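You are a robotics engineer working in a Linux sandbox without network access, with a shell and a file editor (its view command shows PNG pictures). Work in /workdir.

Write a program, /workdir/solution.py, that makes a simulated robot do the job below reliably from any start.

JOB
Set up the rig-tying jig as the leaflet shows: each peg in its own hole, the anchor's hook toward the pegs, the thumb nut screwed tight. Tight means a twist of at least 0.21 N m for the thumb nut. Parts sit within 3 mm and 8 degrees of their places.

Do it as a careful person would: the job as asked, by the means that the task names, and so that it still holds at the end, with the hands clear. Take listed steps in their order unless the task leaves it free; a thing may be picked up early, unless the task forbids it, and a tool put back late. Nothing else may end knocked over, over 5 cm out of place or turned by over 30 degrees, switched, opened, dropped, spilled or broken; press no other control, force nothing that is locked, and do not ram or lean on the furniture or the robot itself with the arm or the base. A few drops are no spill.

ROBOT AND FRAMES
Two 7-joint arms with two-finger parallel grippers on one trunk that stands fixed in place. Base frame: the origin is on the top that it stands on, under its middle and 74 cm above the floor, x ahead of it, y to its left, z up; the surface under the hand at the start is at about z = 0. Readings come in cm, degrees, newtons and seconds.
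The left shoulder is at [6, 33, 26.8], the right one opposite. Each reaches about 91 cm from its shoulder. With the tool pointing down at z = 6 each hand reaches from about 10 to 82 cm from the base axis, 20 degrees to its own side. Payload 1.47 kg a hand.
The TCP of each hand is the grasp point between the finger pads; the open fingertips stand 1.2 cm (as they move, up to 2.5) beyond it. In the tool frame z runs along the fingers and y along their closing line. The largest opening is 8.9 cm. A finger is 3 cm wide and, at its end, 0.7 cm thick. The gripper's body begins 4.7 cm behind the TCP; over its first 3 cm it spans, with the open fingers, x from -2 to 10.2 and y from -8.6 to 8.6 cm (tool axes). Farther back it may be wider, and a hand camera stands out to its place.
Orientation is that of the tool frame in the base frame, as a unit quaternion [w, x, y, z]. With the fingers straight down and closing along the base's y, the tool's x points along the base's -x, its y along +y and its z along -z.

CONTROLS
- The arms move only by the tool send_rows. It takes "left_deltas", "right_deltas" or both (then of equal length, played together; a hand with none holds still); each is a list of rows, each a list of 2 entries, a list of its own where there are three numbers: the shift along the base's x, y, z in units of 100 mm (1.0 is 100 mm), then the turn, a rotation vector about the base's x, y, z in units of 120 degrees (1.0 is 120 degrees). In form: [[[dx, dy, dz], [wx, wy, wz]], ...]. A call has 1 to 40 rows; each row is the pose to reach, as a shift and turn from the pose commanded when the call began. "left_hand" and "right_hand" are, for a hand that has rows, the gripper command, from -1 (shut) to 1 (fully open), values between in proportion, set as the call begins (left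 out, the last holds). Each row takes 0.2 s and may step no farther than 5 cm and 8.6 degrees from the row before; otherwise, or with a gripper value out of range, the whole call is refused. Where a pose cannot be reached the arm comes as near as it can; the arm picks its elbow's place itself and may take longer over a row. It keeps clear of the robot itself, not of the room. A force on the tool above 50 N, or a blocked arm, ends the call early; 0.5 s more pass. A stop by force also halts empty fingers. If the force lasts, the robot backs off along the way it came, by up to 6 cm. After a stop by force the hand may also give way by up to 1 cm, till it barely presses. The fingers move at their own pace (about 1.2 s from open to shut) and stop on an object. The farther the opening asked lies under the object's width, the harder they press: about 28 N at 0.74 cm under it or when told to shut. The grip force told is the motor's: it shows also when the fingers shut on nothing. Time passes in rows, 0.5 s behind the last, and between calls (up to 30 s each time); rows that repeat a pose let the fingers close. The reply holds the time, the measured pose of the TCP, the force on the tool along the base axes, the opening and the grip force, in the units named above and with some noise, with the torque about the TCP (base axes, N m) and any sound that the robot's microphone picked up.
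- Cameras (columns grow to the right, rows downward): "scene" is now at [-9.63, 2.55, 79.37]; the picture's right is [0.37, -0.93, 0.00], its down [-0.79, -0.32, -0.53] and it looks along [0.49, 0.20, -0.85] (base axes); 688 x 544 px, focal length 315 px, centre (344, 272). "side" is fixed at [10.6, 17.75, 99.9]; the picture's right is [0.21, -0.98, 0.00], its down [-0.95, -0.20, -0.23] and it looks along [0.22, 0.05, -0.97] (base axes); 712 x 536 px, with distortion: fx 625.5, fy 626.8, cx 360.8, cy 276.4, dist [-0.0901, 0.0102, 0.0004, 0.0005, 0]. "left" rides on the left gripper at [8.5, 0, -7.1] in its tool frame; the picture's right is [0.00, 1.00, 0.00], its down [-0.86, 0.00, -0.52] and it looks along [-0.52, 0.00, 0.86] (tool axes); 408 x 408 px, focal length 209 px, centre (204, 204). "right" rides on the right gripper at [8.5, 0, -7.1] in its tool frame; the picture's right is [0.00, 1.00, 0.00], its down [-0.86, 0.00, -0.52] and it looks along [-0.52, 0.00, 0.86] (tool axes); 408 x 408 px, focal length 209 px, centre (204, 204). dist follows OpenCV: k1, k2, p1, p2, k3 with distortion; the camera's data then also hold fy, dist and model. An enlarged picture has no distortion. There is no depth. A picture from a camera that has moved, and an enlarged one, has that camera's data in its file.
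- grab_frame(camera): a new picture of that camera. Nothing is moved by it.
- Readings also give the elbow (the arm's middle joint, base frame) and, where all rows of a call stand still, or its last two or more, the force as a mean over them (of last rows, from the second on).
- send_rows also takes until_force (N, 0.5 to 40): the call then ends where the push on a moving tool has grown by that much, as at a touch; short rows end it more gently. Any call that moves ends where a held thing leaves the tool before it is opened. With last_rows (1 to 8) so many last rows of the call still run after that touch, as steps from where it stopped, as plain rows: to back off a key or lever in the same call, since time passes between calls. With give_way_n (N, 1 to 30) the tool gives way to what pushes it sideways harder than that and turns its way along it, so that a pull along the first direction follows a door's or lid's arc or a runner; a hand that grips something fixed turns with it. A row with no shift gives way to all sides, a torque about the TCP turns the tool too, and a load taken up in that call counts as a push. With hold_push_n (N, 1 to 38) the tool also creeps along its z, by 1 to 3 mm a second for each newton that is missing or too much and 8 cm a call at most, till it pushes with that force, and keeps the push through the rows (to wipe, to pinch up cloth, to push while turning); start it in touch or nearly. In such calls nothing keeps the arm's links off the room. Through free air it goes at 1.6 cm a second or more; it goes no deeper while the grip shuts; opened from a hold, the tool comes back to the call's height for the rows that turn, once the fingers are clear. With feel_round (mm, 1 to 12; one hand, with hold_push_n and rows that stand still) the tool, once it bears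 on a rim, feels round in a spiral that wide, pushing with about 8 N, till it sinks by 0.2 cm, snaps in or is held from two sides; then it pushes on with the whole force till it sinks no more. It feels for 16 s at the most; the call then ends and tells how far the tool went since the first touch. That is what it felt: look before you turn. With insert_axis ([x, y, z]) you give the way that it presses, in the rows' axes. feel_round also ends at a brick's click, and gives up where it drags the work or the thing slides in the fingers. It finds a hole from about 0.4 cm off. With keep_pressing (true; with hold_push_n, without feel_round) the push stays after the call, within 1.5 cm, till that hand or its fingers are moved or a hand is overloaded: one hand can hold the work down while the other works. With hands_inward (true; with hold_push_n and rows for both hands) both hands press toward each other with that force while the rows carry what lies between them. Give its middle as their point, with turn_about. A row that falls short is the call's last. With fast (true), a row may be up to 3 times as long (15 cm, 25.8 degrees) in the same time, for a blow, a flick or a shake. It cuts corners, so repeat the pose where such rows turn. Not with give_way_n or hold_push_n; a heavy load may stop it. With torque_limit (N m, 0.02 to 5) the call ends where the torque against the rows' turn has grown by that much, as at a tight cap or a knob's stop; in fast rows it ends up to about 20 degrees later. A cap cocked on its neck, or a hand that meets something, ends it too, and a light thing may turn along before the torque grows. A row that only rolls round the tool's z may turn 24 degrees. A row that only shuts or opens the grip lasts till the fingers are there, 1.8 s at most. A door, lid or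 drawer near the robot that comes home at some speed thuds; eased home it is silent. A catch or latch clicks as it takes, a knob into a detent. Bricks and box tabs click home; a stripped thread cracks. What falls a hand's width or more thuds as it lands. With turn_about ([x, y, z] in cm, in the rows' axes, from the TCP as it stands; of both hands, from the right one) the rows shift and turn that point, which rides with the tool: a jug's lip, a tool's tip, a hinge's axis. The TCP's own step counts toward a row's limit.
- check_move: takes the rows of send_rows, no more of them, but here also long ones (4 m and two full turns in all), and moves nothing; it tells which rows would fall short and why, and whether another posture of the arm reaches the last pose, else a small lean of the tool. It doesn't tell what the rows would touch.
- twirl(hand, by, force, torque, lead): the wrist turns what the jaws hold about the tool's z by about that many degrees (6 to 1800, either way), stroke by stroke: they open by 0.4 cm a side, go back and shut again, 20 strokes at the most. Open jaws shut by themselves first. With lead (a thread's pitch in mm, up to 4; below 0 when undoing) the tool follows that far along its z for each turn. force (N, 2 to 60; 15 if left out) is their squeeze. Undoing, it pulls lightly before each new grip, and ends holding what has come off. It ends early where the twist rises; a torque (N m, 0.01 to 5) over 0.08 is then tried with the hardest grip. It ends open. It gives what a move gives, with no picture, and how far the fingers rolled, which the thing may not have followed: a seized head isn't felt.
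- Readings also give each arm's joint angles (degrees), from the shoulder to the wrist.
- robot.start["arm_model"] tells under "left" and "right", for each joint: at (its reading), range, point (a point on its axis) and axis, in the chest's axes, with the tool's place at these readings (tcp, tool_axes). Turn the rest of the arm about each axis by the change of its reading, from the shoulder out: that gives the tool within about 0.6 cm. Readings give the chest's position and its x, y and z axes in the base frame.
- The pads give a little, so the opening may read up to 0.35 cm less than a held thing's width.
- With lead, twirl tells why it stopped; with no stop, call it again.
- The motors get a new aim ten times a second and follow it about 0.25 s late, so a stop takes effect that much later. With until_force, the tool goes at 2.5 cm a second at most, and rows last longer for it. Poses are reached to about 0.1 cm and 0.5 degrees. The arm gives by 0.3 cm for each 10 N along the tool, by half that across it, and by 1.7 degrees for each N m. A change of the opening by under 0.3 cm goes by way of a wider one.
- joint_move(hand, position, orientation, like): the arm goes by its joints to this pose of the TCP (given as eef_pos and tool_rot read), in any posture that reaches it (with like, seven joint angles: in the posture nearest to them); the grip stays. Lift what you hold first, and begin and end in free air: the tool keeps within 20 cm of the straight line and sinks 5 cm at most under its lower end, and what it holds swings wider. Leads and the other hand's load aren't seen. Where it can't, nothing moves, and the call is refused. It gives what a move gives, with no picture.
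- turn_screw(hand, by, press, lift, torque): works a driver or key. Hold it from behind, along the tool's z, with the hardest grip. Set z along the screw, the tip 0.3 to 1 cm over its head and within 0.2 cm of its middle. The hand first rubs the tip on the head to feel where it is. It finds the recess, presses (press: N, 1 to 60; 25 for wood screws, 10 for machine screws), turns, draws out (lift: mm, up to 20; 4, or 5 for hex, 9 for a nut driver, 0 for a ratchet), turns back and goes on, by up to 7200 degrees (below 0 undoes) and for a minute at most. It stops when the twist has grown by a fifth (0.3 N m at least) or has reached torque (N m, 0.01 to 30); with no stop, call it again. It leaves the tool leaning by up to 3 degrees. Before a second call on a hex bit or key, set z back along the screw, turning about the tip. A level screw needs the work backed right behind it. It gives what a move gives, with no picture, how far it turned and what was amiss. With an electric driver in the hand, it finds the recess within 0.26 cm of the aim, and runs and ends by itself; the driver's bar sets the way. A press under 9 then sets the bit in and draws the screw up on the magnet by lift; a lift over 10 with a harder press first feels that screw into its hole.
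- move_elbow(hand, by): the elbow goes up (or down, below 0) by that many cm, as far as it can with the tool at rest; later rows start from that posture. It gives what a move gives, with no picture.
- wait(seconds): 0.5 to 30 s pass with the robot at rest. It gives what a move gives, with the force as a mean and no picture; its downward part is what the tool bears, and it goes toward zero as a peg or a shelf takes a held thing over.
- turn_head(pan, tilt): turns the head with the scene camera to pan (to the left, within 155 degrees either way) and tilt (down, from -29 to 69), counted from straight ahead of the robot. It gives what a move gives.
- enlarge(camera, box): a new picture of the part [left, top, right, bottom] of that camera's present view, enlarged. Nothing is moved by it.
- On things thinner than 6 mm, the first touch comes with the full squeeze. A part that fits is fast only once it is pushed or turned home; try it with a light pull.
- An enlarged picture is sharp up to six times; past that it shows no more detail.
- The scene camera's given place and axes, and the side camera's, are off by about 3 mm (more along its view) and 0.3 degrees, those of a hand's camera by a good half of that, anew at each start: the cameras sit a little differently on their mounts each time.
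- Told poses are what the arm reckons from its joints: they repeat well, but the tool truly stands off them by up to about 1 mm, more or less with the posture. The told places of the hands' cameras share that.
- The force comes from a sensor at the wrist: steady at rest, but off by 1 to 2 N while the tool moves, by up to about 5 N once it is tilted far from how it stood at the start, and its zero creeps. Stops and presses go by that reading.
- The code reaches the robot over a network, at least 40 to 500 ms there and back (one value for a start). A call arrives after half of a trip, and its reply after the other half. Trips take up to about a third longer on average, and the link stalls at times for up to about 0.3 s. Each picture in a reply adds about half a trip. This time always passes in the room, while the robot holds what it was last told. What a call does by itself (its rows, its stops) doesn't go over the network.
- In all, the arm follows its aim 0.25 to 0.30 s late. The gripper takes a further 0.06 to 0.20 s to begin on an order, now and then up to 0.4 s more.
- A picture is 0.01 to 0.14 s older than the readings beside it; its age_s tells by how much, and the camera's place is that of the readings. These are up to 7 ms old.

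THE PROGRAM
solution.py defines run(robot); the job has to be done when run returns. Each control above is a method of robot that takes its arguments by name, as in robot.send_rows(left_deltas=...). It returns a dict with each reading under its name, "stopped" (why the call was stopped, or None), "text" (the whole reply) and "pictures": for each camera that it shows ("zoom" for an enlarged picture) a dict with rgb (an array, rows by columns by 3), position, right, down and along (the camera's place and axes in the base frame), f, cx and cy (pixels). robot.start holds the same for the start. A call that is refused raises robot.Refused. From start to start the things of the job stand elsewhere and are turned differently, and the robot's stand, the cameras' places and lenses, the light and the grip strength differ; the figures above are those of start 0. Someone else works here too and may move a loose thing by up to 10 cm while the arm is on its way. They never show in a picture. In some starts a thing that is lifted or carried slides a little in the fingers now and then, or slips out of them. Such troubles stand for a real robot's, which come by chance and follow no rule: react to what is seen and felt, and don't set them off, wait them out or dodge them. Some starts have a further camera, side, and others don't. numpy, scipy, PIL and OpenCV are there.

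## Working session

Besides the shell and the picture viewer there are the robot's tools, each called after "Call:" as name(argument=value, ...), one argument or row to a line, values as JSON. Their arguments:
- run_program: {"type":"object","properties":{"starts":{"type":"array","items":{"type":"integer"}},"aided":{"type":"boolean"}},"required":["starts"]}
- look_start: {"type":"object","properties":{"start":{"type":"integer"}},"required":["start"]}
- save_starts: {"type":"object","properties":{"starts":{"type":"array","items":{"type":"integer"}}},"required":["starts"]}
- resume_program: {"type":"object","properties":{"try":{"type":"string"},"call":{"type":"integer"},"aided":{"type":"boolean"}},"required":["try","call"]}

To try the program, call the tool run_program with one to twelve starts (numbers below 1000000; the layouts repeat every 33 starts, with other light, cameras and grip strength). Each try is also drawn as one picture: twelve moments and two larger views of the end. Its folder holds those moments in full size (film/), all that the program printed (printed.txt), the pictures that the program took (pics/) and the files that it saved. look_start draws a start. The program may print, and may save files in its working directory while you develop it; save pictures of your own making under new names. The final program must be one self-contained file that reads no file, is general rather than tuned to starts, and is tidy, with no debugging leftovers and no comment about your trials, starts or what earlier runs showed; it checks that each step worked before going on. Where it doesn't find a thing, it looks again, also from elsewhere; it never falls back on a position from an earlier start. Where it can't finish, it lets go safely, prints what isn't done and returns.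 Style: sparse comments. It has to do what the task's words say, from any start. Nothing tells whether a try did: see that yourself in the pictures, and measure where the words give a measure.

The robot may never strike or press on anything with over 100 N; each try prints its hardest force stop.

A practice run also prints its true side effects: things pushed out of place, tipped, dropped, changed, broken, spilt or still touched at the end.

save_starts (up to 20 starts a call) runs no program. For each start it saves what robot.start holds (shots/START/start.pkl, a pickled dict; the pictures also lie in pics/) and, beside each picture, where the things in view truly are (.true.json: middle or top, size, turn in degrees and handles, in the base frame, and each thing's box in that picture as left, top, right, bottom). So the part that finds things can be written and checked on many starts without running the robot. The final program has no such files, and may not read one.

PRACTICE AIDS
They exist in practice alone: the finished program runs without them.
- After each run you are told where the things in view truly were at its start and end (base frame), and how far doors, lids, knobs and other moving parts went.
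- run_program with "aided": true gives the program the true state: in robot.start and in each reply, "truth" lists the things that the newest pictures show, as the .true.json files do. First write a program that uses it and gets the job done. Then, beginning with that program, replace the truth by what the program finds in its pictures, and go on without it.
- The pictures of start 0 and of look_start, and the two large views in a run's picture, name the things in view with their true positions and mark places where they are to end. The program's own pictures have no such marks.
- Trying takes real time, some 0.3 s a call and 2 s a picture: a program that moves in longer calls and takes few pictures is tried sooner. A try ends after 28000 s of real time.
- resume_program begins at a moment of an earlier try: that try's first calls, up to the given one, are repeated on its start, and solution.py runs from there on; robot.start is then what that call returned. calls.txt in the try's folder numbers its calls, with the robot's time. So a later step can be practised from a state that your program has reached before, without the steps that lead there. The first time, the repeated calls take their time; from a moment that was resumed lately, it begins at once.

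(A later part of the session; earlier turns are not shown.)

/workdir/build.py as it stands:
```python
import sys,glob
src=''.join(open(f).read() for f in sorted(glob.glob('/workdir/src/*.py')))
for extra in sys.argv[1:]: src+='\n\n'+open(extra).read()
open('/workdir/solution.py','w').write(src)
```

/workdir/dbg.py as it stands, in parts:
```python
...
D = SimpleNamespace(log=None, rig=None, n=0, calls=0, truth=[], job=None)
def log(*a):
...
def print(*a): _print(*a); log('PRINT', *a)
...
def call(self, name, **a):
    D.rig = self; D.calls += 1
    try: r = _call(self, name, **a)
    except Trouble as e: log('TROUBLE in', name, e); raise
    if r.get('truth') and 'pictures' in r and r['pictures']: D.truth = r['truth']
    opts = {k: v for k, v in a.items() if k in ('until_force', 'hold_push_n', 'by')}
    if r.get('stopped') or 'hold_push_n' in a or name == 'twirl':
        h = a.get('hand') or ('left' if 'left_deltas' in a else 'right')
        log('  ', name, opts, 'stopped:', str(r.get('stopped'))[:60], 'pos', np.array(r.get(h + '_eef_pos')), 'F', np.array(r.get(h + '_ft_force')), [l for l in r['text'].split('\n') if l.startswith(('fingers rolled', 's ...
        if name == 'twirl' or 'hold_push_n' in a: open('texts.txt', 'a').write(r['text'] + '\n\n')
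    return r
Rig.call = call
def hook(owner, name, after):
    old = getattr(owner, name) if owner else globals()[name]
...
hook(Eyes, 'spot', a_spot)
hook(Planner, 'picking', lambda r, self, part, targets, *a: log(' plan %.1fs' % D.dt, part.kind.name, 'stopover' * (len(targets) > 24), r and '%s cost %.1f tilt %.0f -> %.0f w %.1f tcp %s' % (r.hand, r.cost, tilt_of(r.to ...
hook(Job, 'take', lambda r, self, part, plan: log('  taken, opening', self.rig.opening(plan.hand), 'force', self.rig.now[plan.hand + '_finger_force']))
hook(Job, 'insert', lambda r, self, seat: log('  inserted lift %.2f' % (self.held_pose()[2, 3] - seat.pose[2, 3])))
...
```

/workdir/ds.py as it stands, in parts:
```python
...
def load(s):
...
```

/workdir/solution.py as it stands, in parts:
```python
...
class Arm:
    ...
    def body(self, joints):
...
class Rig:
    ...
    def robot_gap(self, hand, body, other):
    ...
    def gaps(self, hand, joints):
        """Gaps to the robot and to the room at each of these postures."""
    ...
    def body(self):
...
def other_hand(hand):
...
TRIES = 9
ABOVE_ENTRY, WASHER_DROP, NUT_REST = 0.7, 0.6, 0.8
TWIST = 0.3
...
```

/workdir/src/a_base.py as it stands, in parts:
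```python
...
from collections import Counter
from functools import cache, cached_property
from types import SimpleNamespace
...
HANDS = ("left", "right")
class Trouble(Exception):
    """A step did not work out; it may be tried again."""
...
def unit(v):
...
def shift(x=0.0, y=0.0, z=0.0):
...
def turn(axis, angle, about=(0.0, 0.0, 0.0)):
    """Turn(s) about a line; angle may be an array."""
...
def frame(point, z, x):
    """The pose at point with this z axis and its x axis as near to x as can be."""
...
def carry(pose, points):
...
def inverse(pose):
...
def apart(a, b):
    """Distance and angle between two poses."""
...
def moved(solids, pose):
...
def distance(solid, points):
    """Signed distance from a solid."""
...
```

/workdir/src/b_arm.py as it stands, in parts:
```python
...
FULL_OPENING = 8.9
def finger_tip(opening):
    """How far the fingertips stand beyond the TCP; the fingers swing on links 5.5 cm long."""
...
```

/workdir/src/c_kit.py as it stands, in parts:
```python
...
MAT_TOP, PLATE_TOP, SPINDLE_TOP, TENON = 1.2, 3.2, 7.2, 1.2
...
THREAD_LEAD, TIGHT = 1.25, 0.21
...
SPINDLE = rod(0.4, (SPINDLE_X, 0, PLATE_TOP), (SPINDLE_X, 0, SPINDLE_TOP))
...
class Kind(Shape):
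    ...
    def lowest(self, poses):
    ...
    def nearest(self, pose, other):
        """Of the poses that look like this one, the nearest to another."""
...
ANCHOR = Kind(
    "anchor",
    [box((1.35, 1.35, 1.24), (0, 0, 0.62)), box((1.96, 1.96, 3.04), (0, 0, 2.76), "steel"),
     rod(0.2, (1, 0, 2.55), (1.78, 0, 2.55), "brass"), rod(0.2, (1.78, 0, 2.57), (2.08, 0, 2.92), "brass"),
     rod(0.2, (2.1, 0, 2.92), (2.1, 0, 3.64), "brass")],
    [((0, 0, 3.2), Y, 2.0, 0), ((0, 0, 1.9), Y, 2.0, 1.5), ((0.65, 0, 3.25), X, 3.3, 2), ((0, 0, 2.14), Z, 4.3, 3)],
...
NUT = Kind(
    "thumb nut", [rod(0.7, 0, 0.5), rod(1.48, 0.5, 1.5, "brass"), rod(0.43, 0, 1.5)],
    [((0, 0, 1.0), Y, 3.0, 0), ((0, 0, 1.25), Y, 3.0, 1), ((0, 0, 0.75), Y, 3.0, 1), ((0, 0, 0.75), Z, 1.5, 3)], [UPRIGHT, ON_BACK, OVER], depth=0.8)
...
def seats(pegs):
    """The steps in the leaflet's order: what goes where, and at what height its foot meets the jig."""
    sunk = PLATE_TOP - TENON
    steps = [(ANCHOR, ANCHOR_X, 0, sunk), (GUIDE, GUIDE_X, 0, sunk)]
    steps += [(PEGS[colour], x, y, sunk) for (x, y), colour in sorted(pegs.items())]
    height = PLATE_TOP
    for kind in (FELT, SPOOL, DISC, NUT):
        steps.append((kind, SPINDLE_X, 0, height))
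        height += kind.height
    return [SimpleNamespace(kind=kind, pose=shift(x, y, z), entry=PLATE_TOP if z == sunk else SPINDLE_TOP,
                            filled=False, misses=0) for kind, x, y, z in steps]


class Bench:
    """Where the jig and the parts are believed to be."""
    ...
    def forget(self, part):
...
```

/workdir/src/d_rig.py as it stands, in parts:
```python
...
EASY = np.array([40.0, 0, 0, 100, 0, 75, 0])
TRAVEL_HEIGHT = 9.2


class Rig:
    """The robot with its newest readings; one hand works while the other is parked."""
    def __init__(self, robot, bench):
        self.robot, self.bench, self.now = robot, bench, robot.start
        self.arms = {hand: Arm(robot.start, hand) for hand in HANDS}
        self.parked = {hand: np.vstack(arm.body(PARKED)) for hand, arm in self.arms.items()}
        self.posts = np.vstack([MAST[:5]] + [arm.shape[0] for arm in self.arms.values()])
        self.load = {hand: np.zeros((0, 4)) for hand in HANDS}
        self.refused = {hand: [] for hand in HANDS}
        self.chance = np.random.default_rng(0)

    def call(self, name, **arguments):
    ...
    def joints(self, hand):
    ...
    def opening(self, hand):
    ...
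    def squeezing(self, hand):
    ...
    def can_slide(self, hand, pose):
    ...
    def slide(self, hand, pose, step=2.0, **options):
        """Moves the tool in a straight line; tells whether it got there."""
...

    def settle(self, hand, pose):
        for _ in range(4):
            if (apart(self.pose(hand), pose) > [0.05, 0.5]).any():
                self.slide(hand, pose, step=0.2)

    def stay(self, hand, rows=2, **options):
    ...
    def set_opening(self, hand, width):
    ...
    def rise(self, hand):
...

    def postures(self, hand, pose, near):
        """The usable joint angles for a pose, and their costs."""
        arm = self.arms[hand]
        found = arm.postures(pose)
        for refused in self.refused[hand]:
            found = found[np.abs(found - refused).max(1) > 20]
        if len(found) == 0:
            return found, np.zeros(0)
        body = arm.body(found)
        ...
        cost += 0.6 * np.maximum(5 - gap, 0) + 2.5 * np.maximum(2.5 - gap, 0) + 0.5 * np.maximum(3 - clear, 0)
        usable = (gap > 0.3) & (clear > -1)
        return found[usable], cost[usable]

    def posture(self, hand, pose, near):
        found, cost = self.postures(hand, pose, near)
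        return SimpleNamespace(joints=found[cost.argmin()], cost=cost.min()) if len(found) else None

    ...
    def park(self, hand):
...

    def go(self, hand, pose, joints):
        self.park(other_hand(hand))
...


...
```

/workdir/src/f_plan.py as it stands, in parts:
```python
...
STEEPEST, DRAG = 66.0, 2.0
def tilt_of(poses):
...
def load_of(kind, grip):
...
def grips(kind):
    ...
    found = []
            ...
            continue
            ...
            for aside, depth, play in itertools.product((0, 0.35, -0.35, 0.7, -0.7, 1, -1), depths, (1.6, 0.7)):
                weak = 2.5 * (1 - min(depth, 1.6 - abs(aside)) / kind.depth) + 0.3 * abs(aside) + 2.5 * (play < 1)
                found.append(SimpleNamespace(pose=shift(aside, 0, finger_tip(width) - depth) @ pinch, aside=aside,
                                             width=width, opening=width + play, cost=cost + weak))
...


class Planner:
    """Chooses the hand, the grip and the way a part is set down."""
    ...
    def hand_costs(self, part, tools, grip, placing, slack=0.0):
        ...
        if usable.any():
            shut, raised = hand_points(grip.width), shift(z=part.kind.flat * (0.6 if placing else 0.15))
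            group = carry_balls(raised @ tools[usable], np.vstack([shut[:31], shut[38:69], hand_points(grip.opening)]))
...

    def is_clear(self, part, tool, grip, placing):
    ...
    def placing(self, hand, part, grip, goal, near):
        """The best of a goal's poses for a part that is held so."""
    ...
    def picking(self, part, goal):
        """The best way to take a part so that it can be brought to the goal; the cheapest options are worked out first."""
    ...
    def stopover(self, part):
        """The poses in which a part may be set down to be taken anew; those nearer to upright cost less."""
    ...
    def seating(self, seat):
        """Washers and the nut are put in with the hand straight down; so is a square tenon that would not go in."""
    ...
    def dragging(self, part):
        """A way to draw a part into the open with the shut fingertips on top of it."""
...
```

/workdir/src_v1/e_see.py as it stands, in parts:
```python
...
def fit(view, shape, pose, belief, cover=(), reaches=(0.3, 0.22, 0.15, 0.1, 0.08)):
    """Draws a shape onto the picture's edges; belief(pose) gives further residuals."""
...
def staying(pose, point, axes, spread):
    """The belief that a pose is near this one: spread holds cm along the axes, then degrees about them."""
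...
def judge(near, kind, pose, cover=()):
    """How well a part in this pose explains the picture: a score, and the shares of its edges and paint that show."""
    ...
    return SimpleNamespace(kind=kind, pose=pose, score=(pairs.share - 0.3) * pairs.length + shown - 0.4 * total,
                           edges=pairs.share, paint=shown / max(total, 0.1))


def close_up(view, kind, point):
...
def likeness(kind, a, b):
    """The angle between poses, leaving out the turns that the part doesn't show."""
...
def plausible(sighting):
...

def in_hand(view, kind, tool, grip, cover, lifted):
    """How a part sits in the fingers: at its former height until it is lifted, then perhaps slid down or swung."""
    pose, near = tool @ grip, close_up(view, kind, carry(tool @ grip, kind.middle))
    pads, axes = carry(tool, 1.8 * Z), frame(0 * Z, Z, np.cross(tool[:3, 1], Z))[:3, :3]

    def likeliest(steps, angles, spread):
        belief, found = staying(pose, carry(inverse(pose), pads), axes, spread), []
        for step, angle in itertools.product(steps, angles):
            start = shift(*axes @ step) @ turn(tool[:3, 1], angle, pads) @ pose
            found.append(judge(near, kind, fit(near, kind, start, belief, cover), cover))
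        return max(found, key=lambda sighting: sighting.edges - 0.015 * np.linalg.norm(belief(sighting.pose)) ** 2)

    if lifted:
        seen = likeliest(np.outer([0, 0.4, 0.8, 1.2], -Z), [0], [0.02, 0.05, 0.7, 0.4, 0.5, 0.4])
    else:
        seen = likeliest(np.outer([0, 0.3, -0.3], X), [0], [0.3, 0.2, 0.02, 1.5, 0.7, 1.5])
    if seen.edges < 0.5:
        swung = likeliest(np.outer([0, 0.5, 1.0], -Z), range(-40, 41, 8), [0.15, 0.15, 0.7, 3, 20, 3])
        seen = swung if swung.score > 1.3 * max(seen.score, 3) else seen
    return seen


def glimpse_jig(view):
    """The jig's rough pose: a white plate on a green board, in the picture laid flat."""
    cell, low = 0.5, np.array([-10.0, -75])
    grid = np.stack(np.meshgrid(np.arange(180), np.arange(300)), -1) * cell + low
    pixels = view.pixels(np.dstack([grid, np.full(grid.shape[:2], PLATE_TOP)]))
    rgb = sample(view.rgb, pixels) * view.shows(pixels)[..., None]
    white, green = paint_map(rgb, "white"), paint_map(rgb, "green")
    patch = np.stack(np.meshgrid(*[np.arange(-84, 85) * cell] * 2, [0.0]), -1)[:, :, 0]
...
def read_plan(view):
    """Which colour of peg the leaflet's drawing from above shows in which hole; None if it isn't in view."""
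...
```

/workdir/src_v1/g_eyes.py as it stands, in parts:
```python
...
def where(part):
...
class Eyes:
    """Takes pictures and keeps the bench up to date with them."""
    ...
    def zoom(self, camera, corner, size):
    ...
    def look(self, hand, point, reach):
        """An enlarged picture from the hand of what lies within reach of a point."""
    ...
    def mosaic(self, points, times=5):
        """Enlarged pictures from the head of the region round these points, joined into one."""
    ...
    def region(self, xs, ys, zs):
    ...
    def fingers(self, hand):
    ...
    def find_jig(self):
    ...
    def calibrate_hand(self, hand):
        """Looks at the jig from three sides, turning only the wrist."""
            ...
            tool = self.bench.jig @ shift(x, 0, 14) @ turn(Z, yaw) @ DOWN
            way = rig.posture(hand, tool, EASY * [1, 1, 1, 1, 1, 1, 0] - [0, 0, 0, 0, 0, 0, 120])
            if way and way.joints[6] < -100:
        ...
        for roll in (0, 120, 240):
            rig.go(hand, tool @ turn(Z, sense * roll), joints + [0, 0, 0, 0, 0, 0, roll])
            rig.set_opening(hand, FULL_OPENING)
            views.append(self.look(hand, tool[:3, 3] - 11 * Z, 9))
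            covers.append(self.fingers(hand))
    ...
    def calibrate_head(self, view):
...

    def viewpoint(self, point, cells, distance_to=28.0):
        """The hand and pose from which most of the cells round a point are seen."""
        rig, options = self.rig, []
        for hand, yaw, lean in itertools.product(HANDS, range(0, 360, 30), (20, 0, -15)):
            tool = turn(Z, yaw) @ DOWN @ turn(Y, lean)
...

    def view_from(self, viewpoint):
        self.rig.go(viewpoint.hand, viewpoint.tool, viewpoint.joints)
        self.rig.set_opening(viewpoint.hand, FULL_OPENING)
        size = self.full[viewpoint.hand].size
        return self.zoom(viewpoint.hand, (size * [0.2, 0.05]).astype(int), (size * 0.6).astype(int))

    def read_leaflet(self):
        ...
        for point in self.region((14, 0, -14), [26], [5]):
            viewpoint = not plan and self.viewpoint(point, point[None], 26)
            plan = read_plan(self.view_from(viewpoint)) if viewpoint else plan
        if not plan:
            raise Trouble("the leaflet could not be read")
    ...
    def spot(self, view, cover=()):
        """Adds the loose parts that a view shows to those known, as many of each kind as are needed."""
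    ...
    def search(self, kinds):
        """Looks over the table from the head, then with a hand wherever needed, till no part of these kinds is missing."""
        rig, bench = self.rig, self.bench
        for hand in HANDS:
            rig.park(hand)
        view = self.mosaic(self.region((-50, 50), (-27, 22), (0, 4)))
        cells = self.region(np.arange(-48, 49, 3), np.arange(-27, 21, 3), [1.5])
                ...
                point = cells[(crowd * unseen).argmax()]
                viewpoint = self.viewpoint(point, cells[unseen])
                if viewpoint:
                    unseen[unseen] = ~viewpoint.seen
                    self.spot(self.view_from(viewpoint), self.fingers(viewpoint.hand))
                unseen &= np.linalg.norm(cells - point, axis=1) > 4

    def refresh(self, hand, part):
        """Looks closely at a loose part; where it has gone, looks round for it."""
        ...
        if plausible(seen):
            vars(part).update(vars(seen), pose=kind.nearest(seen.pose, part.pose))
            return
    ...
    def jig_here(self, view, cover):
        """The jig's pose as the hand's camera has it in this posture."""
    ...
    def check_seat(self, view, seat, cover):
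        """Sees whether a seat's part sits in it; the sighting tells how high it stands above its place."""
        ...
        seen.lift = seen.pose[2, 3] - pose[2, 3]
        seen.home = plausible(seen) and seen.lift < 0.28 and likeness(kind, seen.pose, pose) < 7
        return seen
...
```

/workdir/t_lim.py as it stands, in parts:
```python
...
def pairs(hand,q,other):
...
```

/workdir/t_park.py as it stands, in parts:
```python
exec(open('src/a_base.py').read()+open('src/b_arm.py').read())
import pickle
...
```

```bash
cd /workdir && cat > src/h_job.py <<'EOF'


# ---------------------------------------------------------------- the job

TRIES = 12
ABOVE_ENTRY, WASHER_DROP, NUT_REST = 0.7, 0.5, 0.8
TWIST = 1.45 * TIGHT


class Job:
    """Brings the parts to their seats one by one, checking each step."""

    def __init__(self, robot):
        self.bench = Bench()
        self.rig = Rig(robot, self.bench)
        self.eyes = Eyes(self.rig, self.bench)
        self.planner = Planner(self.rig, self.bench)
        self.hold = None

    def prepare(self):
        eyes = self.eyes
        self.rig.park_both()
        view = eyes.find_jig()
        for hand in HANDS:
            try:
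                eyes.calibrate_hand(hand)
            except Trouble as trouble:
                print(f"The {hand} camera keeps its given place: {trouble}.")
        eyes.calibrate_head(view)
        self.rig.park_both()
        self.bench.seats = seats(eyes.read_leaflet())

    def approach(self, part, seat):
        """Brings an open hand over a part; gives the plan as a close look corrects it, or None if there is no grip."""
        rig, planner, eyes = self.rig, self.planner, self.eyes
        for _ in range(10):
            plan = planner.picking(part, planner.seating(seat)) or planner.picking(part, planner.stopover(part))
            if not plan and part.close:
                return None
            if not plan:
                eyes.refresh(eyes.visit(where(part), 20).hand, part)
            elif rig.go(plan.hand, plan.above, plan.joints):
                rig.set_opening(plan.hand, max(plan.grip.opening, plan.grip.width + 1.6))
                before = part.pose
                eyes.refresh(plan.hand, part)
                tool = part.pose @ inverse(before) @ plan.tool
                if (apart(tool, plan.tool) < [1.0, 6]).all() and planner.is_clear(part, tool, plan.grip, placing=False):
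                    if rig.can_slide(plan.hand, tool):
                        plan.tool = tool
                        return plan
                    planner.shunned.append((plan.hand, plan.tool))
        raise Trouble(f"no grip on the {part.kind.name} held up at a close look")

    def drag(self, part):
        """Draws a part out of a tight place with the fingertips."""
        rig, plan = self.rig, self.planner.dragging(part)
        if not plan or not rig.go(plan.hand, plan.above, plan.joints):
            self.forgive()
            self.bench.forget(part)
            raise Trouble(f"the {part.kind.name} can't be taken where it lies")
        rig.set_opening(plan.hand, 0.1)
        rig.slide(plan.hand, shift(z=0.8) @ plan.tool, step=0.4, until_force=5)
        rig.slide(plan.hand, shift(z=-0.4) @ plan.tool, step=0.06, until_force=3)
        rig.slide(plan.hand, shift(*plan.way) @ rig.pose(plan.hand), step=0.12, hold_push_n=4)
        part.pose = shift(*plan.way / 2) @ part.pose
        rig.rise(plan.hand)
        rig.set_opening(plan.hand, 3.5)
        self.eyes.refresh(plan.hand, part)

    def take(self, part, plan):
        rig, hand, kind, grip = self.rig, plan.hand, part.kind, copy.copy(plan.grip)
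        if rig.opening(hand) > grip.opening + 0.3:
            rig.set_opening(hand, grip.opening)
        rig.settle(hand, shift(z=rig.pose(hand)[2, 3] - plan.tool[2, 3]) @ plan.tool, 1)
        rig.slide(hand, plan.tool, step=0.35, until_force=6)
        if apart(rig.pose(hand), plan.tool)[0] > 0.4:
            self.planner.shunned.append((hand, plan.tool))
            raise Trouble(f"the fingers met something on their way to the {kind.name}")
        if grip.cost > 1:
            rig.settle(hand, plan.tool, 2)
        rig.set_opening(hand, grip.width - kind.squeeze)
        if not rig.squeezing(hand) or not -0.55 < rig.opening(hand) - grip.width < 0.35:
            rig.set_opening(hand, max(grip.opening, rig.opening(hand) + 0.7))
            self.planner.shunned.append((hand, plan.tool))
            raise Trouble(f"the fingers did not close well on the {kind.name}")
        grip.pose = inverse(rig.pose(hand)) @ plan.tool @ grip.pose
        grip.pose[1, 3] = plan.grip.pose[1, 3]
        self.hold = SimpleNamespace(hand=hand, part=part, kind=kind, grip=grip)
        self.bench.forget(part)
        if not kind.flat:
            self.inspect(lifted=False)
        if kind is NUT and distance(SPINDLE, carry(inverse(self.bench.jig), where(part))) < 0.5:
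            self.unscrew(hand)
        rig.rise(hand)
        self.inspect()

    def held_pose(self):
        return self.rig.pose(self.hold.hand) @ self.hold.grip.pose

    def inspect(self, lifted=True):
        """Sees how the part sits in the fingers."""
        hold, rig = self.hold, self.rig
        if not rig.squeezing(hold.hand):
            raise Trouble(f"the {hold.kind.name} slipped out of the fingers")
        view = self.eyes.look(hold.hand, carry(self.held_pose(), hold.kind.middle), hold.kind.radius + 1.5)
        seen = in_hand(view, hold.kind, rig.pose(hold.hand), hold.grip.pose, self.eyes.fingers(hold.hand), lifted)
        if seen.edges < 0.4:
            raise Trouble(f"the {hold.kind.name} does not sit in the fingers as it should")
        if not lifted or (apart(seen.pose, self.held_pose()) > [0.15, 1.5]).any():
            hold.grip.pose = inverse(rig.pose(hold.hand)) @ seen.pose
        rig.load[hold.hand] = load_of(hold.kind, hold.grip.pose)

    def carry_to(self, goal):
        """Brings the held part over the best of a goal's poses and gives that one."""
        hold, rig, planner = self.hold, self.rig, self.planner
        for _ in range(8):
            way = planner.placing(hold.hand, hold.part, hold.grip, goal, rig.joints(hold.hand))
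            if not way:
                break
            if rig.go(hold.hand, way.above, way.joints):
                self.inspect()
                tool = way.target @ inverse(hold.grip.pose)
                if (apart(tool, way.tool) < [1.0, 5]).all() and planner.is_clear(hold.part, tool, hold.grip, placing=True):
                    if rig.can_slide(hold.hand, tool):
                        return way.target
                    planner.shunned.append((hold.hand, way.tool))
        raise Trouble(f"the {hold.kind.name} can't be put there as it is held")

    def let_go(self):
        hold, self.hold = self.hold, None
        self.rig.load[hold.hand] = NO_LOAD
        self.rig.set_opening(hold.hand, hold.grip.opening)
        self.rig.rise(hold.hand)

    def set_down(self):
        """Puts the held part gently on a free place of the mat."""
        hold, rig = self.hold, self.rig
        target = self.carry_to(self.planner.stopover(hold.part))
        tool = target @ inverse(hold.grip.pose)
        rig.slide(hold.hand, shift(z=1.0) @ tool, step=0.5, until_force=6)
        rig.slide(hold.hand, shift(z=-0.5) @ tool, step=0.06, until_force=3)
        hold.part.pose, hold.part.close = shift(z=MAT_TOP - hold.kind.lowest(target)) @ target, False
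        self.bench.loose.append(hold.part)
        self.let_go()

    def aim(self, seat):
        """Holds the part just over its seat, by sight; gives the height of its foot when it is home."""
        hold, rig, eyes = self.hold, self.rig, self.eyes
        jig, raised = self.bench.jig, seat.pose @ shift(z=seat.entry - seat.pose[2, 3] + ABOVE_ENTRY)

        def tool():
            return hold.kind.nearest(jig @ raised, self.held_pose()) @ inverse(hold.grip.pose)

        for _ in range(3):
            rig.slide(hold.hand, tool(), step=0.5, until_force=6)
            self.inspect()
            cover = eyes.fingers(hold.hand) + moved(hold.kind.solids, self.held_pose())
            jig = eyes.jig_here(eyes.look(hold.hand, carry(jig, raised[:3, 3]), 8), cover)
            if (apart(rig.pose(hold.hand), tool()) < [0.5, 3]).all():
                break
        rig.settle(hold.hand, tool(), 4)
        return (jig @ seat.pose)[2, 3]

    def insert(self, seat):
        """Lowers the held part into its seat, feeling for the hole if it meets the rim."""
        hold, rig = self.hold, self.rig
        rest = WASHER_DROP if hold.kind.flat else NUT_REST if hold.kind is NUT else 0.0
        beyond, push = (0.0, 4) if hold.kind.flat else (0.5, 9)

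        def to_go():
            return self.held_pose()[2, 3] - home - rest

        def lower(force):
            rig.slide(hold.hand, shift(z=-to_go() - beyond) @ rig.pose(hold.hand), step=0.1, until_force=force)

        for _ in range(3):
            home = self.aim(seat)
            lower(0.7 * push)
            if to_go() > (0.4 if hold.kind.flat else 0.15):
                rig.stay(hold.hand, hold_push_n=push, feel_round=4, insert_axis=[0, 0, -1])
                if to_go() > 0.15:
                    lower(push + 1)
            if to_go() < (0.2 if hold.kind is NUT else 0.4):
                return
            clear = max(seat.entry + ABOVE_ENTRY - self.held_pose()[2, 3], 0.3)
            rig.slide(hold.hand, shift(z=clear) @ rig.pose(hold.hand), step=0.3)
        seat.misses += 1
        raise Trouble(f"the {hold.kind.name} did not go into its place")

    def screw(self, seat):
        """Turns the nut down; tells whether the twist rose to where it is tight."""
        rig, hand, tip = self.rig, self.hold.hand, finger_tip(self.hold.grip.width)
        tips = carry(rig.pose(hand), tip * Z) * [1, 1, 0] + (seat.pose[2, 3] + 0.65) * Z
        rig.load[hand] = NO_LOAD
        for angle in (360, *[1440] * 5):
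            stopped = rig.call("twirl", hand=hand, by=angle, lead=THREAD_LEAD, torque=TWIST)["stopped"]
            if "torque asked" in (stopped or ""):
                return True
            rig.slide(hand, frame(tips + tip * Z, -Z, rig.pose(hand)[:3, 0]), step=0.1, until_force=6)
        return False

    def unscrew(self, hand):
        for _ in range(6):
            self.rig.call("twirl", hand=hand, by=-1440, lead=-THREAD_LEAD, torque=2 * TWIST)
            if self.rig.squeezing(hand):
                return
        raise Trouble("the thumb nut did not come off")

    def confirm(self, hand, seat):
        """Looks whether a seat's part is home; one that sits there wrongly counts as loose."""
        eyes = self.eyes
        view = eyes.look(hand, carry(self.bench.jig @ seat.pose, seat.kind.middle), seat.kind.radius + 3.5)
        seat.filled = False
        seen = eyes.check_seat(view, seat, eyes.fingers(hand))
        seat.filled = bool(seen.home and seat.tight)
        if not seat.filled and plausible(seen):
            self.bench.loose.append(seen)

    def look_at(self, seat):
        point = carry(self.bench.jig @ seat.pose, seat.kind.middle)
        self.confirm(self.eyes.visit(point, 18, leans=(-12,)).hand, seat)

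    def fill(self, seat, attempt):
        """One attempt to bring a part to its seat, or at least to where it can be taken better."""
        bench, kind = self.bench, seat.kind
        if attempt and not any(part.kind is kind for part in bench.loose):
            self.look_at(seat)
        if seat.filled:
            return
        if not any(part.kind is kind for part in bench.loose):
            self.eyes.search([kind] if attempt else [other.kind for other in bench.seats])
        parts = [part for part in bench.loose if part.kind is kind]
        if not parts:
            raise Trouble(f"the {kind.name} was not found")
        part = min(parts, key=lambda part: np.linalg.norm(where(part) - carry(bench.jig, seat.pose[:3, 3])))
        plan = self.approach(part, seat)
        if not plan:
            return self.drag(part)
        self.take(part, plan)
        if not plan.goal.seat:
            return self.set_down()
        self.carry_to(plan.goal)
        self.insert(seat)
        if kind is NUT:
            seat.tight = self.screw(seat)
        self.let_go()
        self.confirm(plan.hand, seat)

    def forgive(self):
        """Lets the poses that failed be tried again."""
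        self.planner.shunned.clear()
        self.rig.refused = {hand: [] for hand in HANDS}

    def recover(self):
        """Leaves both hands empty and over the work."""
        rig, hold = self.rig, self.hold
        for _ in range(2):
            try:
                if self.hold and rig.squeezing(hold.hand):
                    rig.rise(hold.hand)
                    self.set_down()
            except Trouble:
                self.forgive()
        while self.hold and rig.squeezing(hold.hand) and rig.slide(
                hold.hand, shift(z=-8) @ rig.pose(hold.hand), step=0.25, until_force=4):
            pass
        if self.hold:
            self.let_go()
        for hand in HANDS:
            rig.rise(hand)

    def complete(self, seat):
        for attempt in range(TRIES):
            try:
                self.fill(seat, attempt)
            except Trouble as trouble:
                print(f"Trying again: {trouble}.")
                with suppress(Trouble):
                    self.recover()
            if seat.filled:
                return self.forgive()
        raise Trouble(f"the {seat.kind.name} could not be fitted")

    def work(self):
        self.prepare()
        for _ in range(3):
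            for seat in self.bench.seats:
                if not seat.filled:
                    self.complete(seat)
            for seat in self.bench.seats:
                if seat.entry == PLATE_TOP or seat.kind is NUT:
                    self.look_at(seat)
            if all(seat.filled for seat in self.bench.seats):
                return
        raise Trouble("not all parts stayed in their places")


def run(robot):
    job = Job(robot)
    try:
        job.work()
        print("The jig is set up.")
    except Trouble as trouble:
        left = ", ".join(seat.kind.name for seat in job.bench.seats if not seat.filled)
        print(f"Stopped because {trouble}. Not done: {left or ('the last check' if job.bench.seats else 'the whole jig')}.")
    try:
        job.recover()
        job.rig.park_both()
    except Trouble as trouble:
        print(f"The hands could not be parked: {trouble}.")
EOF
python - <<'EOF'
def sub(f,a,b,n=1):
    s=open(f).read(); assert s.count(a)>=1,(f,a); open(f,'w').write(s.replace(a,b) if n==0 else s.replace(a,b,n))
sub('src/a_base.py','from functools import','from contextlib import suppress\nfrom functools import')
sub('src/c_kit.py','filled=False, misses=0)','filled=False, tight=kind is not NUT, misses=0)')
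f='src/d_rig.py'
sub(f,'TRAVEL_HEIGHT = 9.2\n','TRAVEL_HEIGHT = 9.2\nNO_LOAD = np.zeros((0, 4))\n')
sub(f,'{hand: np.zeros((0, 4)) for hand in HANDS}','{hand: NO_LOAD for hand in HANDS}')
sub(f,'''    def settle(self, hand, pose):
        for _ in range(4):''','''    def settle(self, hand, pose, times):
        for _ in range(times):''')
sub(f,'def postures(self, hand, pose, near):','def postures(self, hand, pose, near, least=0.3):')
sub(f,'(gap > 0.3)','(gap > least)')
sub(f,'''    def posture(self, hand, pose, near):
        found, cost = self.postures(hand, pose, near)''','''    def roomy_posture(self, hand, pose, near):
        found, cost = self.postures(hand, pose, near, least=3.8)''')
sub(f,'''    def go(self, hand''','''    def park_both(self):
        for hand in sorted(HANDS, key=lambda hand: self.pose(hand)[2, 3], reverse=True):
            self.park(hand)

    def go(self, hand''')
f='src/g_eyes.py'
sub(f,'rig.posture(','rig.roomy_posture(',0)
sub(f,'''            rig.go(hand, tool @ turn(Z, sense * roll), joints + [0, 0, 0, 0, 0, 0, roll])
            rig.set_opening(hand, FULL_OPENING)
''','''            if not rig.go(hand, tool @ turn(Z, sense * roll), joints + [0, 0, 0, 0, 0, 0, roll]):
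                raise Trouble(f"the {hand} hand does not get over the jig")
            rig.set_opening(hand, FULL_OPENING)
''')
sub(f,'def viewpoint(self, point, cells, distance_to=28.0):','def viewpoint(self, point, distance_to, cells, leans):')
sub(f,'range(0, 360, 30), (20, 0, -15)):','range(0, 360, 30), leans):')
sub(f,'''    def view_from(self, viewpoint):
        self.rig.go(viewpoint.hand, viewpoint.tool, viewpoint.joints)
        self.rig.set_opening(viewpoint.hand, FULL_OPENING)
        size = self.full[viewpoint.hand].size
        return self.zoom(viewpoint.hand, (size * [0.2, 0.05]).astype(int), (size * 0.6).astype(int))
''','''    def visit(self, point, distance_to, cells=None, leans=(20, 0, -15)):
        """Brings an open hand to where its camera sees a point."""
        for _ in range(4):
            viewpoint = self.viewpoint(point, distance_to, point[None] if cells is None else cells, leans)
            if viewpoint and self.rig.go(viewpoint.hand, viewpoint.tool, viewpoint.joints):
                self.rig.set_opening(viewpoint.hand, FULL_OPENING)
                return viewpoint
            distance_to, leans = distance_to + 3, (20, 0, -15, -30)
        raise Trouble("no hand gets to where it would see that place")

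    def wide_look(self, hand):
        size = self.full[hand].size
        return self.zoom(hand, (size * [0.2, 0.05]).astype(int), (size * 0.6).astype(int))
''')
sub(f,'''            viewpoint = not plan and self.viewpoint(point, point[None], 26)
            plan = read_plan(self.view_from(viewpoint)) if viewpoint else plan
''','''            with suppress(Trouble):
                plan = plan or read_plan(self.wide_look(self.visit(point, 26).hand))
''')
sub(f,'''        for hand in HANDS:
            rig.park(hand)
        view = self.mosaic(self.region((-50''','''        rig.park_both()
        view = self.mosaic(self.region((-50''')
sub(f,'''                viewpoint = self.viewpoint(point, cells[unseen])
                if viewpoint:
                    unseen[unseen] = ~viewpoint.seen
                    self.spot(self.view_from(viewpoint), self.fingers(viewpoint.hand))
''','''                with suppress(Trouble):
                    viewpoint = self.visit(point, 28, cells[unseen])
                    unseen[unseen] = ~viewpoint.seen
                    self.spot(self.wide_look(viewpoint.hand), self.fingers(viewpoint.hand))
''')
sub(f,'pose=kind.nearest(seen.pose, part.pose))','pose=kind.nearest(seen.pose, part.pose), close=True)')
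sub(f,'''        seen.home = plausible(seen) and seen.lift < 0.28 and likeness(kind, seen.pose, pose) < 7''',
'''        there = seen.edges > 0.5 and seen.score > 2.5 and seen.paint > (0.1 if kind is ANCHOR else 0.35)
        seen.home = there and seen.lift < 0.3 and likeness(kind, seen.pose, pose) < 7''')
f='src/e_see.py'
sub(f,'edges=pairs.share, paint=shown / max(total, 0.1))','edges=pairs.share, paint=shown / max(total, 0.1), close=False)')
s=open(f).read()
a=s.index('def in_hand('); b=s.index('def glimpse_jig')
s=s[:a]+'''def in_hand(view, kind, tool, grip, cover, lifted):
    """How a part sits in the fingers: at its former height until it is lifted, then perhaps slid down or swung."""
    pose, middle = tool @ grip, carry(tool @ grip, kind.middle)
    near, pads = close_up(view, kind, middle), carry(tool, 1.8 * Z)
    depth = unit(middle - view.eye) if lifted else Z
    axes = frame(0 * Z, depth, np.cross(tool[:3, 1], depth))[:3, :3]
    sinking = -axes[2, 0]

    def likeliest(steps, angles, spread):
        belief, found = staying(pose, carry(inverse(pose), pads), axes, spread), []
        for step, angle in itertools.product(steps, angles):
            start = shift(*axes[:, 0] * step) @ turn(tool[:3, 1], angle, pads) @ pose
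            found.append(judge(near, kind, fit(near, kind, start, belief, cover), cover))
        return max(found, key=lambda sighting: sighting.edges - 0.015 * np.linalg.norm(belief(sighting.pose)) ** 2)

    if lifted:
        seen = likeliest(sinking * np.array([0, 0.4, 0.8, 1.2, -0.4]), [0], [0.5, 0.05, 0.05, 0.4, 0.5, 0.4])
    else:
        seen = likeliest([0, 0.3, -0.3], [0], [0.3, 0.2, 0.02, 1.5, 0.7, 1.5])
    if seen.edges < 0.5:
        swung = likeliest([0, 0.4, -0.4, 0.8 * sinking], range(-40, 41, 8), [0.5, 0.15, 0.2, 3, 20, 3])
        seen = swung if swung.score > 1.3 * max(seen.score, 3) else seen
    # One picture hardly shows depth: a shift across the view is put down to sliding downward.
    shown = (carry(seen.pose @ inverse(pose), pads) - pads) @ axes[:, 0]
    seen.pose = shift(*-depth * depth[2] * shown * sinking / (sinking ** 2 + 0.05)) @ seen.pose
    return seen


'''+s[b:]
open(f,'w').write(s)
EOF
cat v/syn1.txt v/syn2.txt | cut -c1-230
```

```text
1 anchor 2 [15.58 42.87] -108 l c23.5 t30>30 w3.3/4.9 a0.7 d0.50 g5.7 z0+-0.00 | l c10.2 t45>45 w3.3/4.9 a-0.7 d0.50 g9.6 SEAT 10s
0 red peg 0 [18.31 31.  ] 0 r c4.5 t30>30 w1.4/3.0 a0.0 d1.50 g4.6 SEAT 10s
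1 spool 0 [15.81 27.77] 0 r c7.2 t30>30 w5.4/7.0 a0.7 d0.80 g3.5 SEAT 8s
0 red peg 2 [16.94 43.58] 101 l c11.4 t45>45 w1.4/3.0 a-1.0 d0.50 g8.0 z0+0.00 | l c8.4 t45>45 w1.4/3.0 a-1.0 d0.35 g10.1 SEAT 13s
1 thumb nut 2 [17.16 28.09] -99 r c38.0 t30>30 w3.0/4.6 a1.0 d0.50 g4.5 z-1+0.00 | r c19.4 t60>30 w3.0/4.6 a-1.0 d0.50 g9.9 z0+0.25 | l c8.4 t30>60 w3.0/4.6 a-0.7 d0.35 g9.0 z1+0.00 | r c2.1 t0>0 w3.0/4.6 a0.0 d0.80 g9.5 SEAT 20s
0 thumb nut 0 [17.06 24.55] 0 r c3.4 t0>0 w3.0/4.6 a0.0 d0.80 g2.8 SEAT 1s
1 anchor 3 [17.45 42.18] 10 l c12.7 t60>30 w3.3/4.9 a-1.0 d0.50 g8.5 SEAT 1s
0 anchor 0 [16.84 23.37] 0 l c5.6 t0>0 w2.0/3.6 a0.3 d1.20 g2.6 SEAT 6s
1 anchor 4 [17.04 38.57] -177 l c20.3 t45>45 w2.0/3.6 a-0.3 d0.35 g6.3 z0+0.25 | l c8.3 t30>60 w2.0/3.6 a0.3 d0.35 g9.7 SEAT 5s
0 red peg 0 [17.73 39.32] 0 r c4.5 t15>15 w1.4/3.0 a0.0 d1.50 g2.6 SEAT 8s
1 spool 0 [15.77 23.79] 0 r c4.6 t0>0 w5.4/7.0 a0.0 d0.80 g2.4 SEAT 4s
0 red peg 2 [18.51 32.38] -50 r c11.1 t30>60 w1.4/3.0 a-1.0 d0.35 g6.0 z0+0.00 | l c8.3 t30>60 w1.4/3.0 a1.0 d0.35 g10.1 SEAT 9s
1 guide 0 [17.58 37.84] 0 l c6.0 t30>30 w1.6/3.2 a0.0 d0.80 g5.9 SEAT 2s
0 red peg 1 [18.07 26.66] -92 r c8.6 t16>0 w4.5/6.1 a1.0 d0.50 g3.2 z0+0.00 | l c8.4 t45>45 w1.4/3.0 a-1.0 d0.35 g10.1 SEAT 7s
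1 guide 0 [16.52 37.96] 0 l c6.8 t30>30 w1.6/3.2 a0.0 d0.80 g4.9 SEAT 3s
0 red peg 2 [17.17 26.32] 123 r c10.6 t45>45 w1.4/3.0 a0.7 d0.50 g5.6 z0+0.25 | l c8.3 t30>60 w1.4/3.0 a1.0 d0.35 g10.1 SEAT 15s
1 thumb nut 2 [16.03 23.61] 88 l c22.1 t60>30 w3.0/4.6 a-1.0 d0.35 g3.5 z0+0.25 | l c8.3 t30>60 w3.0/4.6 a-0.7 d0.35 g9.2 z1+0.00 | l c1.9 t0>0 w3.0/4.6 a0.0 d0.80 g9.2 SEAT 10s
0 red peg 1 [15.44 26.47] -48 r c8.8 t45>45 w1.4/3.0 a-1.0 d0.35 g4.9 SEAT 2s
1 red peg 2 [18.16 38.7 ] -81 l c10.9 t45>45 w1.4/3.0 a-1.0 d0.50 g8.2 z0+0.00 | l c8.5 t30>60 w1.4/3.0 a1.0 d0.35 g9.7 SEAT 13s
0 thumb nut 1 [17.76 33.01] 150 r c18.5 t33>30 w3.0/4.6 a1.0 d0.50 g2.6 z0+0.00 | r c8.1 t30>60 w3.0/4.6 a-0.7 d0.35 g9.9 z1+0.00 | r c1.9 t0>0 w3.0/4.6 a0.0 d0.80 g9.1 SEAT 12s
1 guide 0 [15.85 24.92] 0 r c4.1 t15>15 w1.6/3.2 a0.0 d0.80 g3.5 SEAT 2s
0 spool 1 [16.18 38.91] 103 l c10.5 t60>30 w5.4/7.0 a-0.3 d0.35 g3.8 SEAT 4s
1 thumb nut 0 [15.93 40.51] 0 l c9.8 t0>0 w3.0/4.6 a0.0 d0.80 g1.9 SEAT 2s
0 guide 1 [16.58 42.7 ] -69 r c20.0 t60>30 w1.6/2.3 a-1.0 d0.35 g0.6 SEAT 1s
1 guide 2 [15.84 41.91] 69 l c9.6 t60>30 w1.6/3.2 a-1.0 d0.35 g6.9 SEAT 1s
1 anchor 3 [15.75 23.21] -8 r c10.2 t45>45 w3.3/4.9 a-0.7 d0.50 g7.3 SEAT 1s
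0 guide 0 [17.25 25.3 ] 0 r c3.6 t15>15 w1.6/3.2 a0.0 d0.80 g3.8 SEAT 2s
1 thumb nut 1 [16.69 35.93] 61 l c13.6 t61>30 w3.0/4.6 a-0.7 d0.35 g3.7 z1+0.50 | l c1.9 t0>0 w3.0/4.6 a0.0 d0.80 g9.2 SEAT 4s
0 spool 1 [16.57 26.12] 66 l c15.5 t61>30 w5.4/7.0 a-1.0 d0.35 g2.6 z1+0.50 | l c2.6 t0>0 w5.4/7.0 a0.0 d0.80 g9.4 SEAT 6s
1 red peg 1 [18.56 39.06] 4 l c11.0 t45>45 w1.4/2.1 a1.0 d0.35 g8.5 SEAT 2s
0 thumb nut 0 [15.81 41.46] 0 l c8.8 t0>0 w3.0/4.6 a0.0 d0.80 g2.2 SEAT 3s
1 red peg 2 [17.09 26.76] 122 r c10.7 t45>45 w1.4/3.0 a0.7 d0.50 g5.3 z0+0.25 | l c8.6 t30>60 w1.4/3.0 a1.0 d0.35 g9.3 SEAT 14s
0 red peg 0 [17.81 32.04] 0 r c5.0 t30>30 w1.4/3.0 a0.0 d1.50 g3.9 SEAT 12s
1 red peg 2 [16.54 43.42] -59 l c10.7 t45>45 w1.4/3.0 a-1.0 d0.50 g9.3 z0+0.00 | l c8.5 t30>60 w1.4/3.0 a1.0 d0.35 g9.7 SEAT 13s
0 thumb nut 1 [16.63 26.32] 96 r c16.4 t16>0 w1.5/3.1 a0.0 d0.80 g3.3 z0+0.00 | r c8.0 t30>60 w3.0/4.6 a-0.7 d0.35 g9.6 z1+0.00 | r c1.9 t0>0 w3.0/4.6 a0.0 d0.80 g9.1 SEAT 11s
1 guide 1 [17.02 42.62] 43 l c9.8 t60>30 w1.6/3.2 a-1.0 d0.35 g8.8 SEAT 0s
0 thumb nut 2 [17.47 33.14] -153 r c38.3 t30>30 w3.0/4.6 a1.0 d0.50 g3.2 z-1+0.00 | r c19.5 t60>30 w3.0/4.6 a-1.0 d0.50 g9.3 z0+0.25 | l c7.9 t30>60 w3.0/4.6 a-0.7 d0.35 g10.2 z1+0.00 | r c1.9 t0>0 w3.0/4.6 a0.0 d0.80 g9.5 SEAT 20
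1 red peg 0 [18.71 39.26] 0 r c4.3 t15>15 w1.4/3.0 a0.0 d1.50 g3.5 SEAT 9s
0 red peg 0 [15.04 40.2 ] 0 l c6.7 t30>30 w1.4/3.0 a0.0 d1.20 g5.1 SEAT 14s
1 thumb nut 1 [15.59 26.62] -178 r c15.6 t15>15 w3.0/4.6 a0.0 d0.80 g2.0 z0+0.00 | l c8.2 t30>60 w3.0/4.6 a-0.7 d0.35 g9.5 z1+0.00 | r c2.1 t0>0 w3.0/4.6 a0.0 d0.80 g9.5 SEAT 12s
0 thumb nut 1 [17.45 28.28] -71 r c13.5 t61>30 w3.0/4.6 a-1.0 d0.50 g5.1 z1+0.50 | l c2.0 t0>0 w3.0/4.6 a0.0 d0.80 g9.4 SEAT 7s
1 thumb nut 2 [15.24 26.6 ] -14 r c21.2 t60>30 w3.0/4.6 a-1.0 d0.35 g4.6 z0+0.25 | r c8.9 t30>60 w3.0/4.6 a-0.7 d0.35 g9.0 z1+0.00 | r c2.1 t0>0 w3.0/4.6 a0.0 d0.80 g9.5 SEAT 12s
0 spool 1 [15.26 26.07] 97 r c15.2 t15>15 w5.4/7.0 a-0.3 d1.20 g2.4 z0+-0.00 | r c6.8 t30>60 w5.4/7.0 a-0.7 d1.20 g9.7 SEAT 10s
1 red peg 1 [18.61 41.07] 61 l c8.7 t45>45 w1.4/3.0 a1.0 d0.35 g9.1 SEAT 2s
0 red peg 2 [18.91 35.52] 19 r c10.9 t30>60 w1.4/3.0 a-1.0 d0.35 g5.9 z0+0.00 | l c8.3 t30>60 w1.4/3.0 a1.0 d0.35 g10.1 SEAT 8s
1 red peg 2 [18.53 34.31] 16 r c10.9 t30>60 w1.4/3.0 a-1.0 d0.35 g5.6 z0+0.00 | l c8.6 t30>60 w1.4/3.0 a1.0 d0.35 g9.3 SEAT 7s
```

```bash
cd /workdir && python - <<'EOF'
def sub(f,a,b,n=1):
    s=open(f).read(); assert s.count(a)>=1,(f,a); open(f,'w').write(s.replace(a,b) if n==0 else s.replace(a,b,n))
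f='src/f_plan.py'
sub(f,'''                weak = 2.5 * (1 - min(depth, 1.6 - abs(aside)) / kind.depth) + 0.3 * abs(aside) + 2.5 * (play < 1)
''','''                inset = min(depth, 1.6 - abs(aside))
                weak = 1.5 * (1 - inset / kind.depth) + 0.5 * (1 / inset - 1 / kind.depth) + 0.4 * abs(aside) + 2.5 * (play < 1)
''')
sub(f,'(0.6 if placing else 0.15)','(0.7 if placing else 0.15)')
sub('src/h_job.py','0.7, 0.5, 0.8','0.7, 0.6, 0.8')
f='dbg.py'
s=open(f).read()
a=s.index("hook(Planner, 'picking'"); b=s.index("hook(Job, 'take'")
s=s[:a]+'''def a_pick(r, self, part, goal):
    g = r and self.rig.robot_gap(r.hand, self.rig.arms[r.hand].body(r.joints), self.rig.parked[other_hand(r.hand)])
    log(' plan %.0fs' % D.dt, part.kind.name, 'stopover' * (not goal.seat), r and '%s cost %.1f tilt %.0f -> %.0f w %.1f/%.1f aside %.2f gc %.1f gap %.1f tcp %s z%.0f' % (r.hand, r.cost, tilt_of(r.tool), tilt_of(r.place.tool), r.grip.width, r.grip.opening, r.grip.aside, r.grip.cost, g, r.tool[:3, 3], r.place.target[2, 2]))
hook(Planner, 'picking', a_pick)
hook(Planner, 'dragging', lambda r, self, part: log(' DRAG', r and (r.hand, r.way, r.tool[:3, 3])))
hook(Rig, 'can_slide', lambda r, self, hand, pose: r or log(' CANT SLIDE', hand, pose[:3, 3], self.joints(hand), self.gaps(hand, self.joints(hand)), D.text[:200]))
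'''+s[b:]
s=s.replace('''    except Trouble as e: log('TROUBLE in', name, e); raise
''','''    except Trouble as e:
        log('TROUBLE in', name, e)
        if name == 'joint_move':
            h = a['hand']; q = np.array(a['like']); log('   from', self.joints(h).round(), self.pose(h)[:3, 3].round(), 'to', q.round(), np.round(a['position']), 'gaps', self.gaps(h, np.linspace(self.joints(h), q, 5))[:, 0].round(1), 'open', self.opening(h))
        raise
    D.text = r.get('text', '')
    for l in D.text.split('\\n'):
        if 'thud' in l or 'crack' in l: log('SOUND', l)
''')
open(f,'w').write(s)
EOF
cat > sl.sh <<'EOF'
#!/bin/bash
# summary of runs
for d in "$@"; do echo "== $d $(tail -1 runs/$d/log.txt | cut -c1-60)"; grep "PRINT\|SOUND\|CANT\|DRAG\|Error\|stopover l\|stopover r\|home False\|   from" runs/$d/log.txt | grep -v "jig is set" | sed 's/ \+/ /g; s/PRINT Trying again: //' | cut -c1-${W:-170}; done
EOF
cat > lg.sh <<'EOF'
#!/bin/bash
# lg.sh RUN from to
awk -v a=$2 -v b=$3 '$1>=a && $1<=b' runs/$1/log.txt | grep -v "jig_here\|^.\{11\}    [a-z ]* at \[" | sed 's/ \+/ /g; s/stopped: stopped in //; s/ hand)//; s/the force on the tool changed/F/' | cut -c1-${W:-175}
EOF
chmod +x sl.sh lg.sh; python build.py dbg.py && python -c "import ast;ast.parse(open('solution.py').read())" && python -m pyflakes solution.py 2>/dev/null | head; python t_why.py 2>&1 | tail -9
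```

```text
012_start9 anchor [18.03 39.66  2.14] r c21.2 t45>45 w2.0/3.6 a0.7 d0.80 g2.3 z0+0.25 | l c9.3 t30>60 w2.0/3.6 a0.3 d0.35 g9.3 SEAT 6s
012_start13 blue peg [16.74 29.56  0.7 ] r c13.5 t15>15 w1.4/3.0 a1.0 d0.50 g0.8 z0+0.00 | r c8.5 t45>45 w1.4/3.0 a-1.0 d0.50 g9.5 SEAT 14s
012_start17 blue peg [24.1  22.93  1.9 ] drag right t0 [-1.83 -0.8   0.  ] | r c9.0 t45>45 w1.4/3.0 a1.0 d0.50 g4.9 SEAT 12s
012_start2 red peg [17.54 49.29  0.7 ] l c11.8 t31>0 w4.5/6.1 a1.0 d0.35 g9.9 z0+0.00 | l c8.7 t45>45 w1.4/3.0 a-1.0 d0.50 g9.9 SEAT 13s
012_start2 yellow peg [16.96 38.76  0.7 ] l c12.0 t30>30 w1.4/3.0 a1.0 d0.35 g2.5 z0+0.00 | l c8.7 t30>60 w1.4/3.0 a1.0 d0.50 g10.2 SEAT 14s
012_start2 guide [16.83 54.73  0.78] l c14.6 t30>60 w1.6/2.3 a1.0 d0.50 g4.7 z1+0.00 | r c1.6 t0>0 w1.6/3.2 a0.0 d0.80 g9.5 SEAT 4s
012_start2 spool [18.1  24.63  1.83] r c5.0 t13>30 w5.4/7.0 a0.7 d0.80 g4.5 SEAT 9s
012_start13 thumb nut [ 17.59 -11.12   1.48] l c8.8 t30>60 w3.0/4.6 a-0.7 d0.35 g5.6 z1+0.00 | l c1.9 t0>0 w3.0/4.6 a0.0 d0.80 g9.2 SEAT 7s
012_start11 red peg [49.23 21.31  3.43] r c1.9 t0>0 w1.4/3.0 a0.0 d1.50 g9.2 SEAT 4s
```

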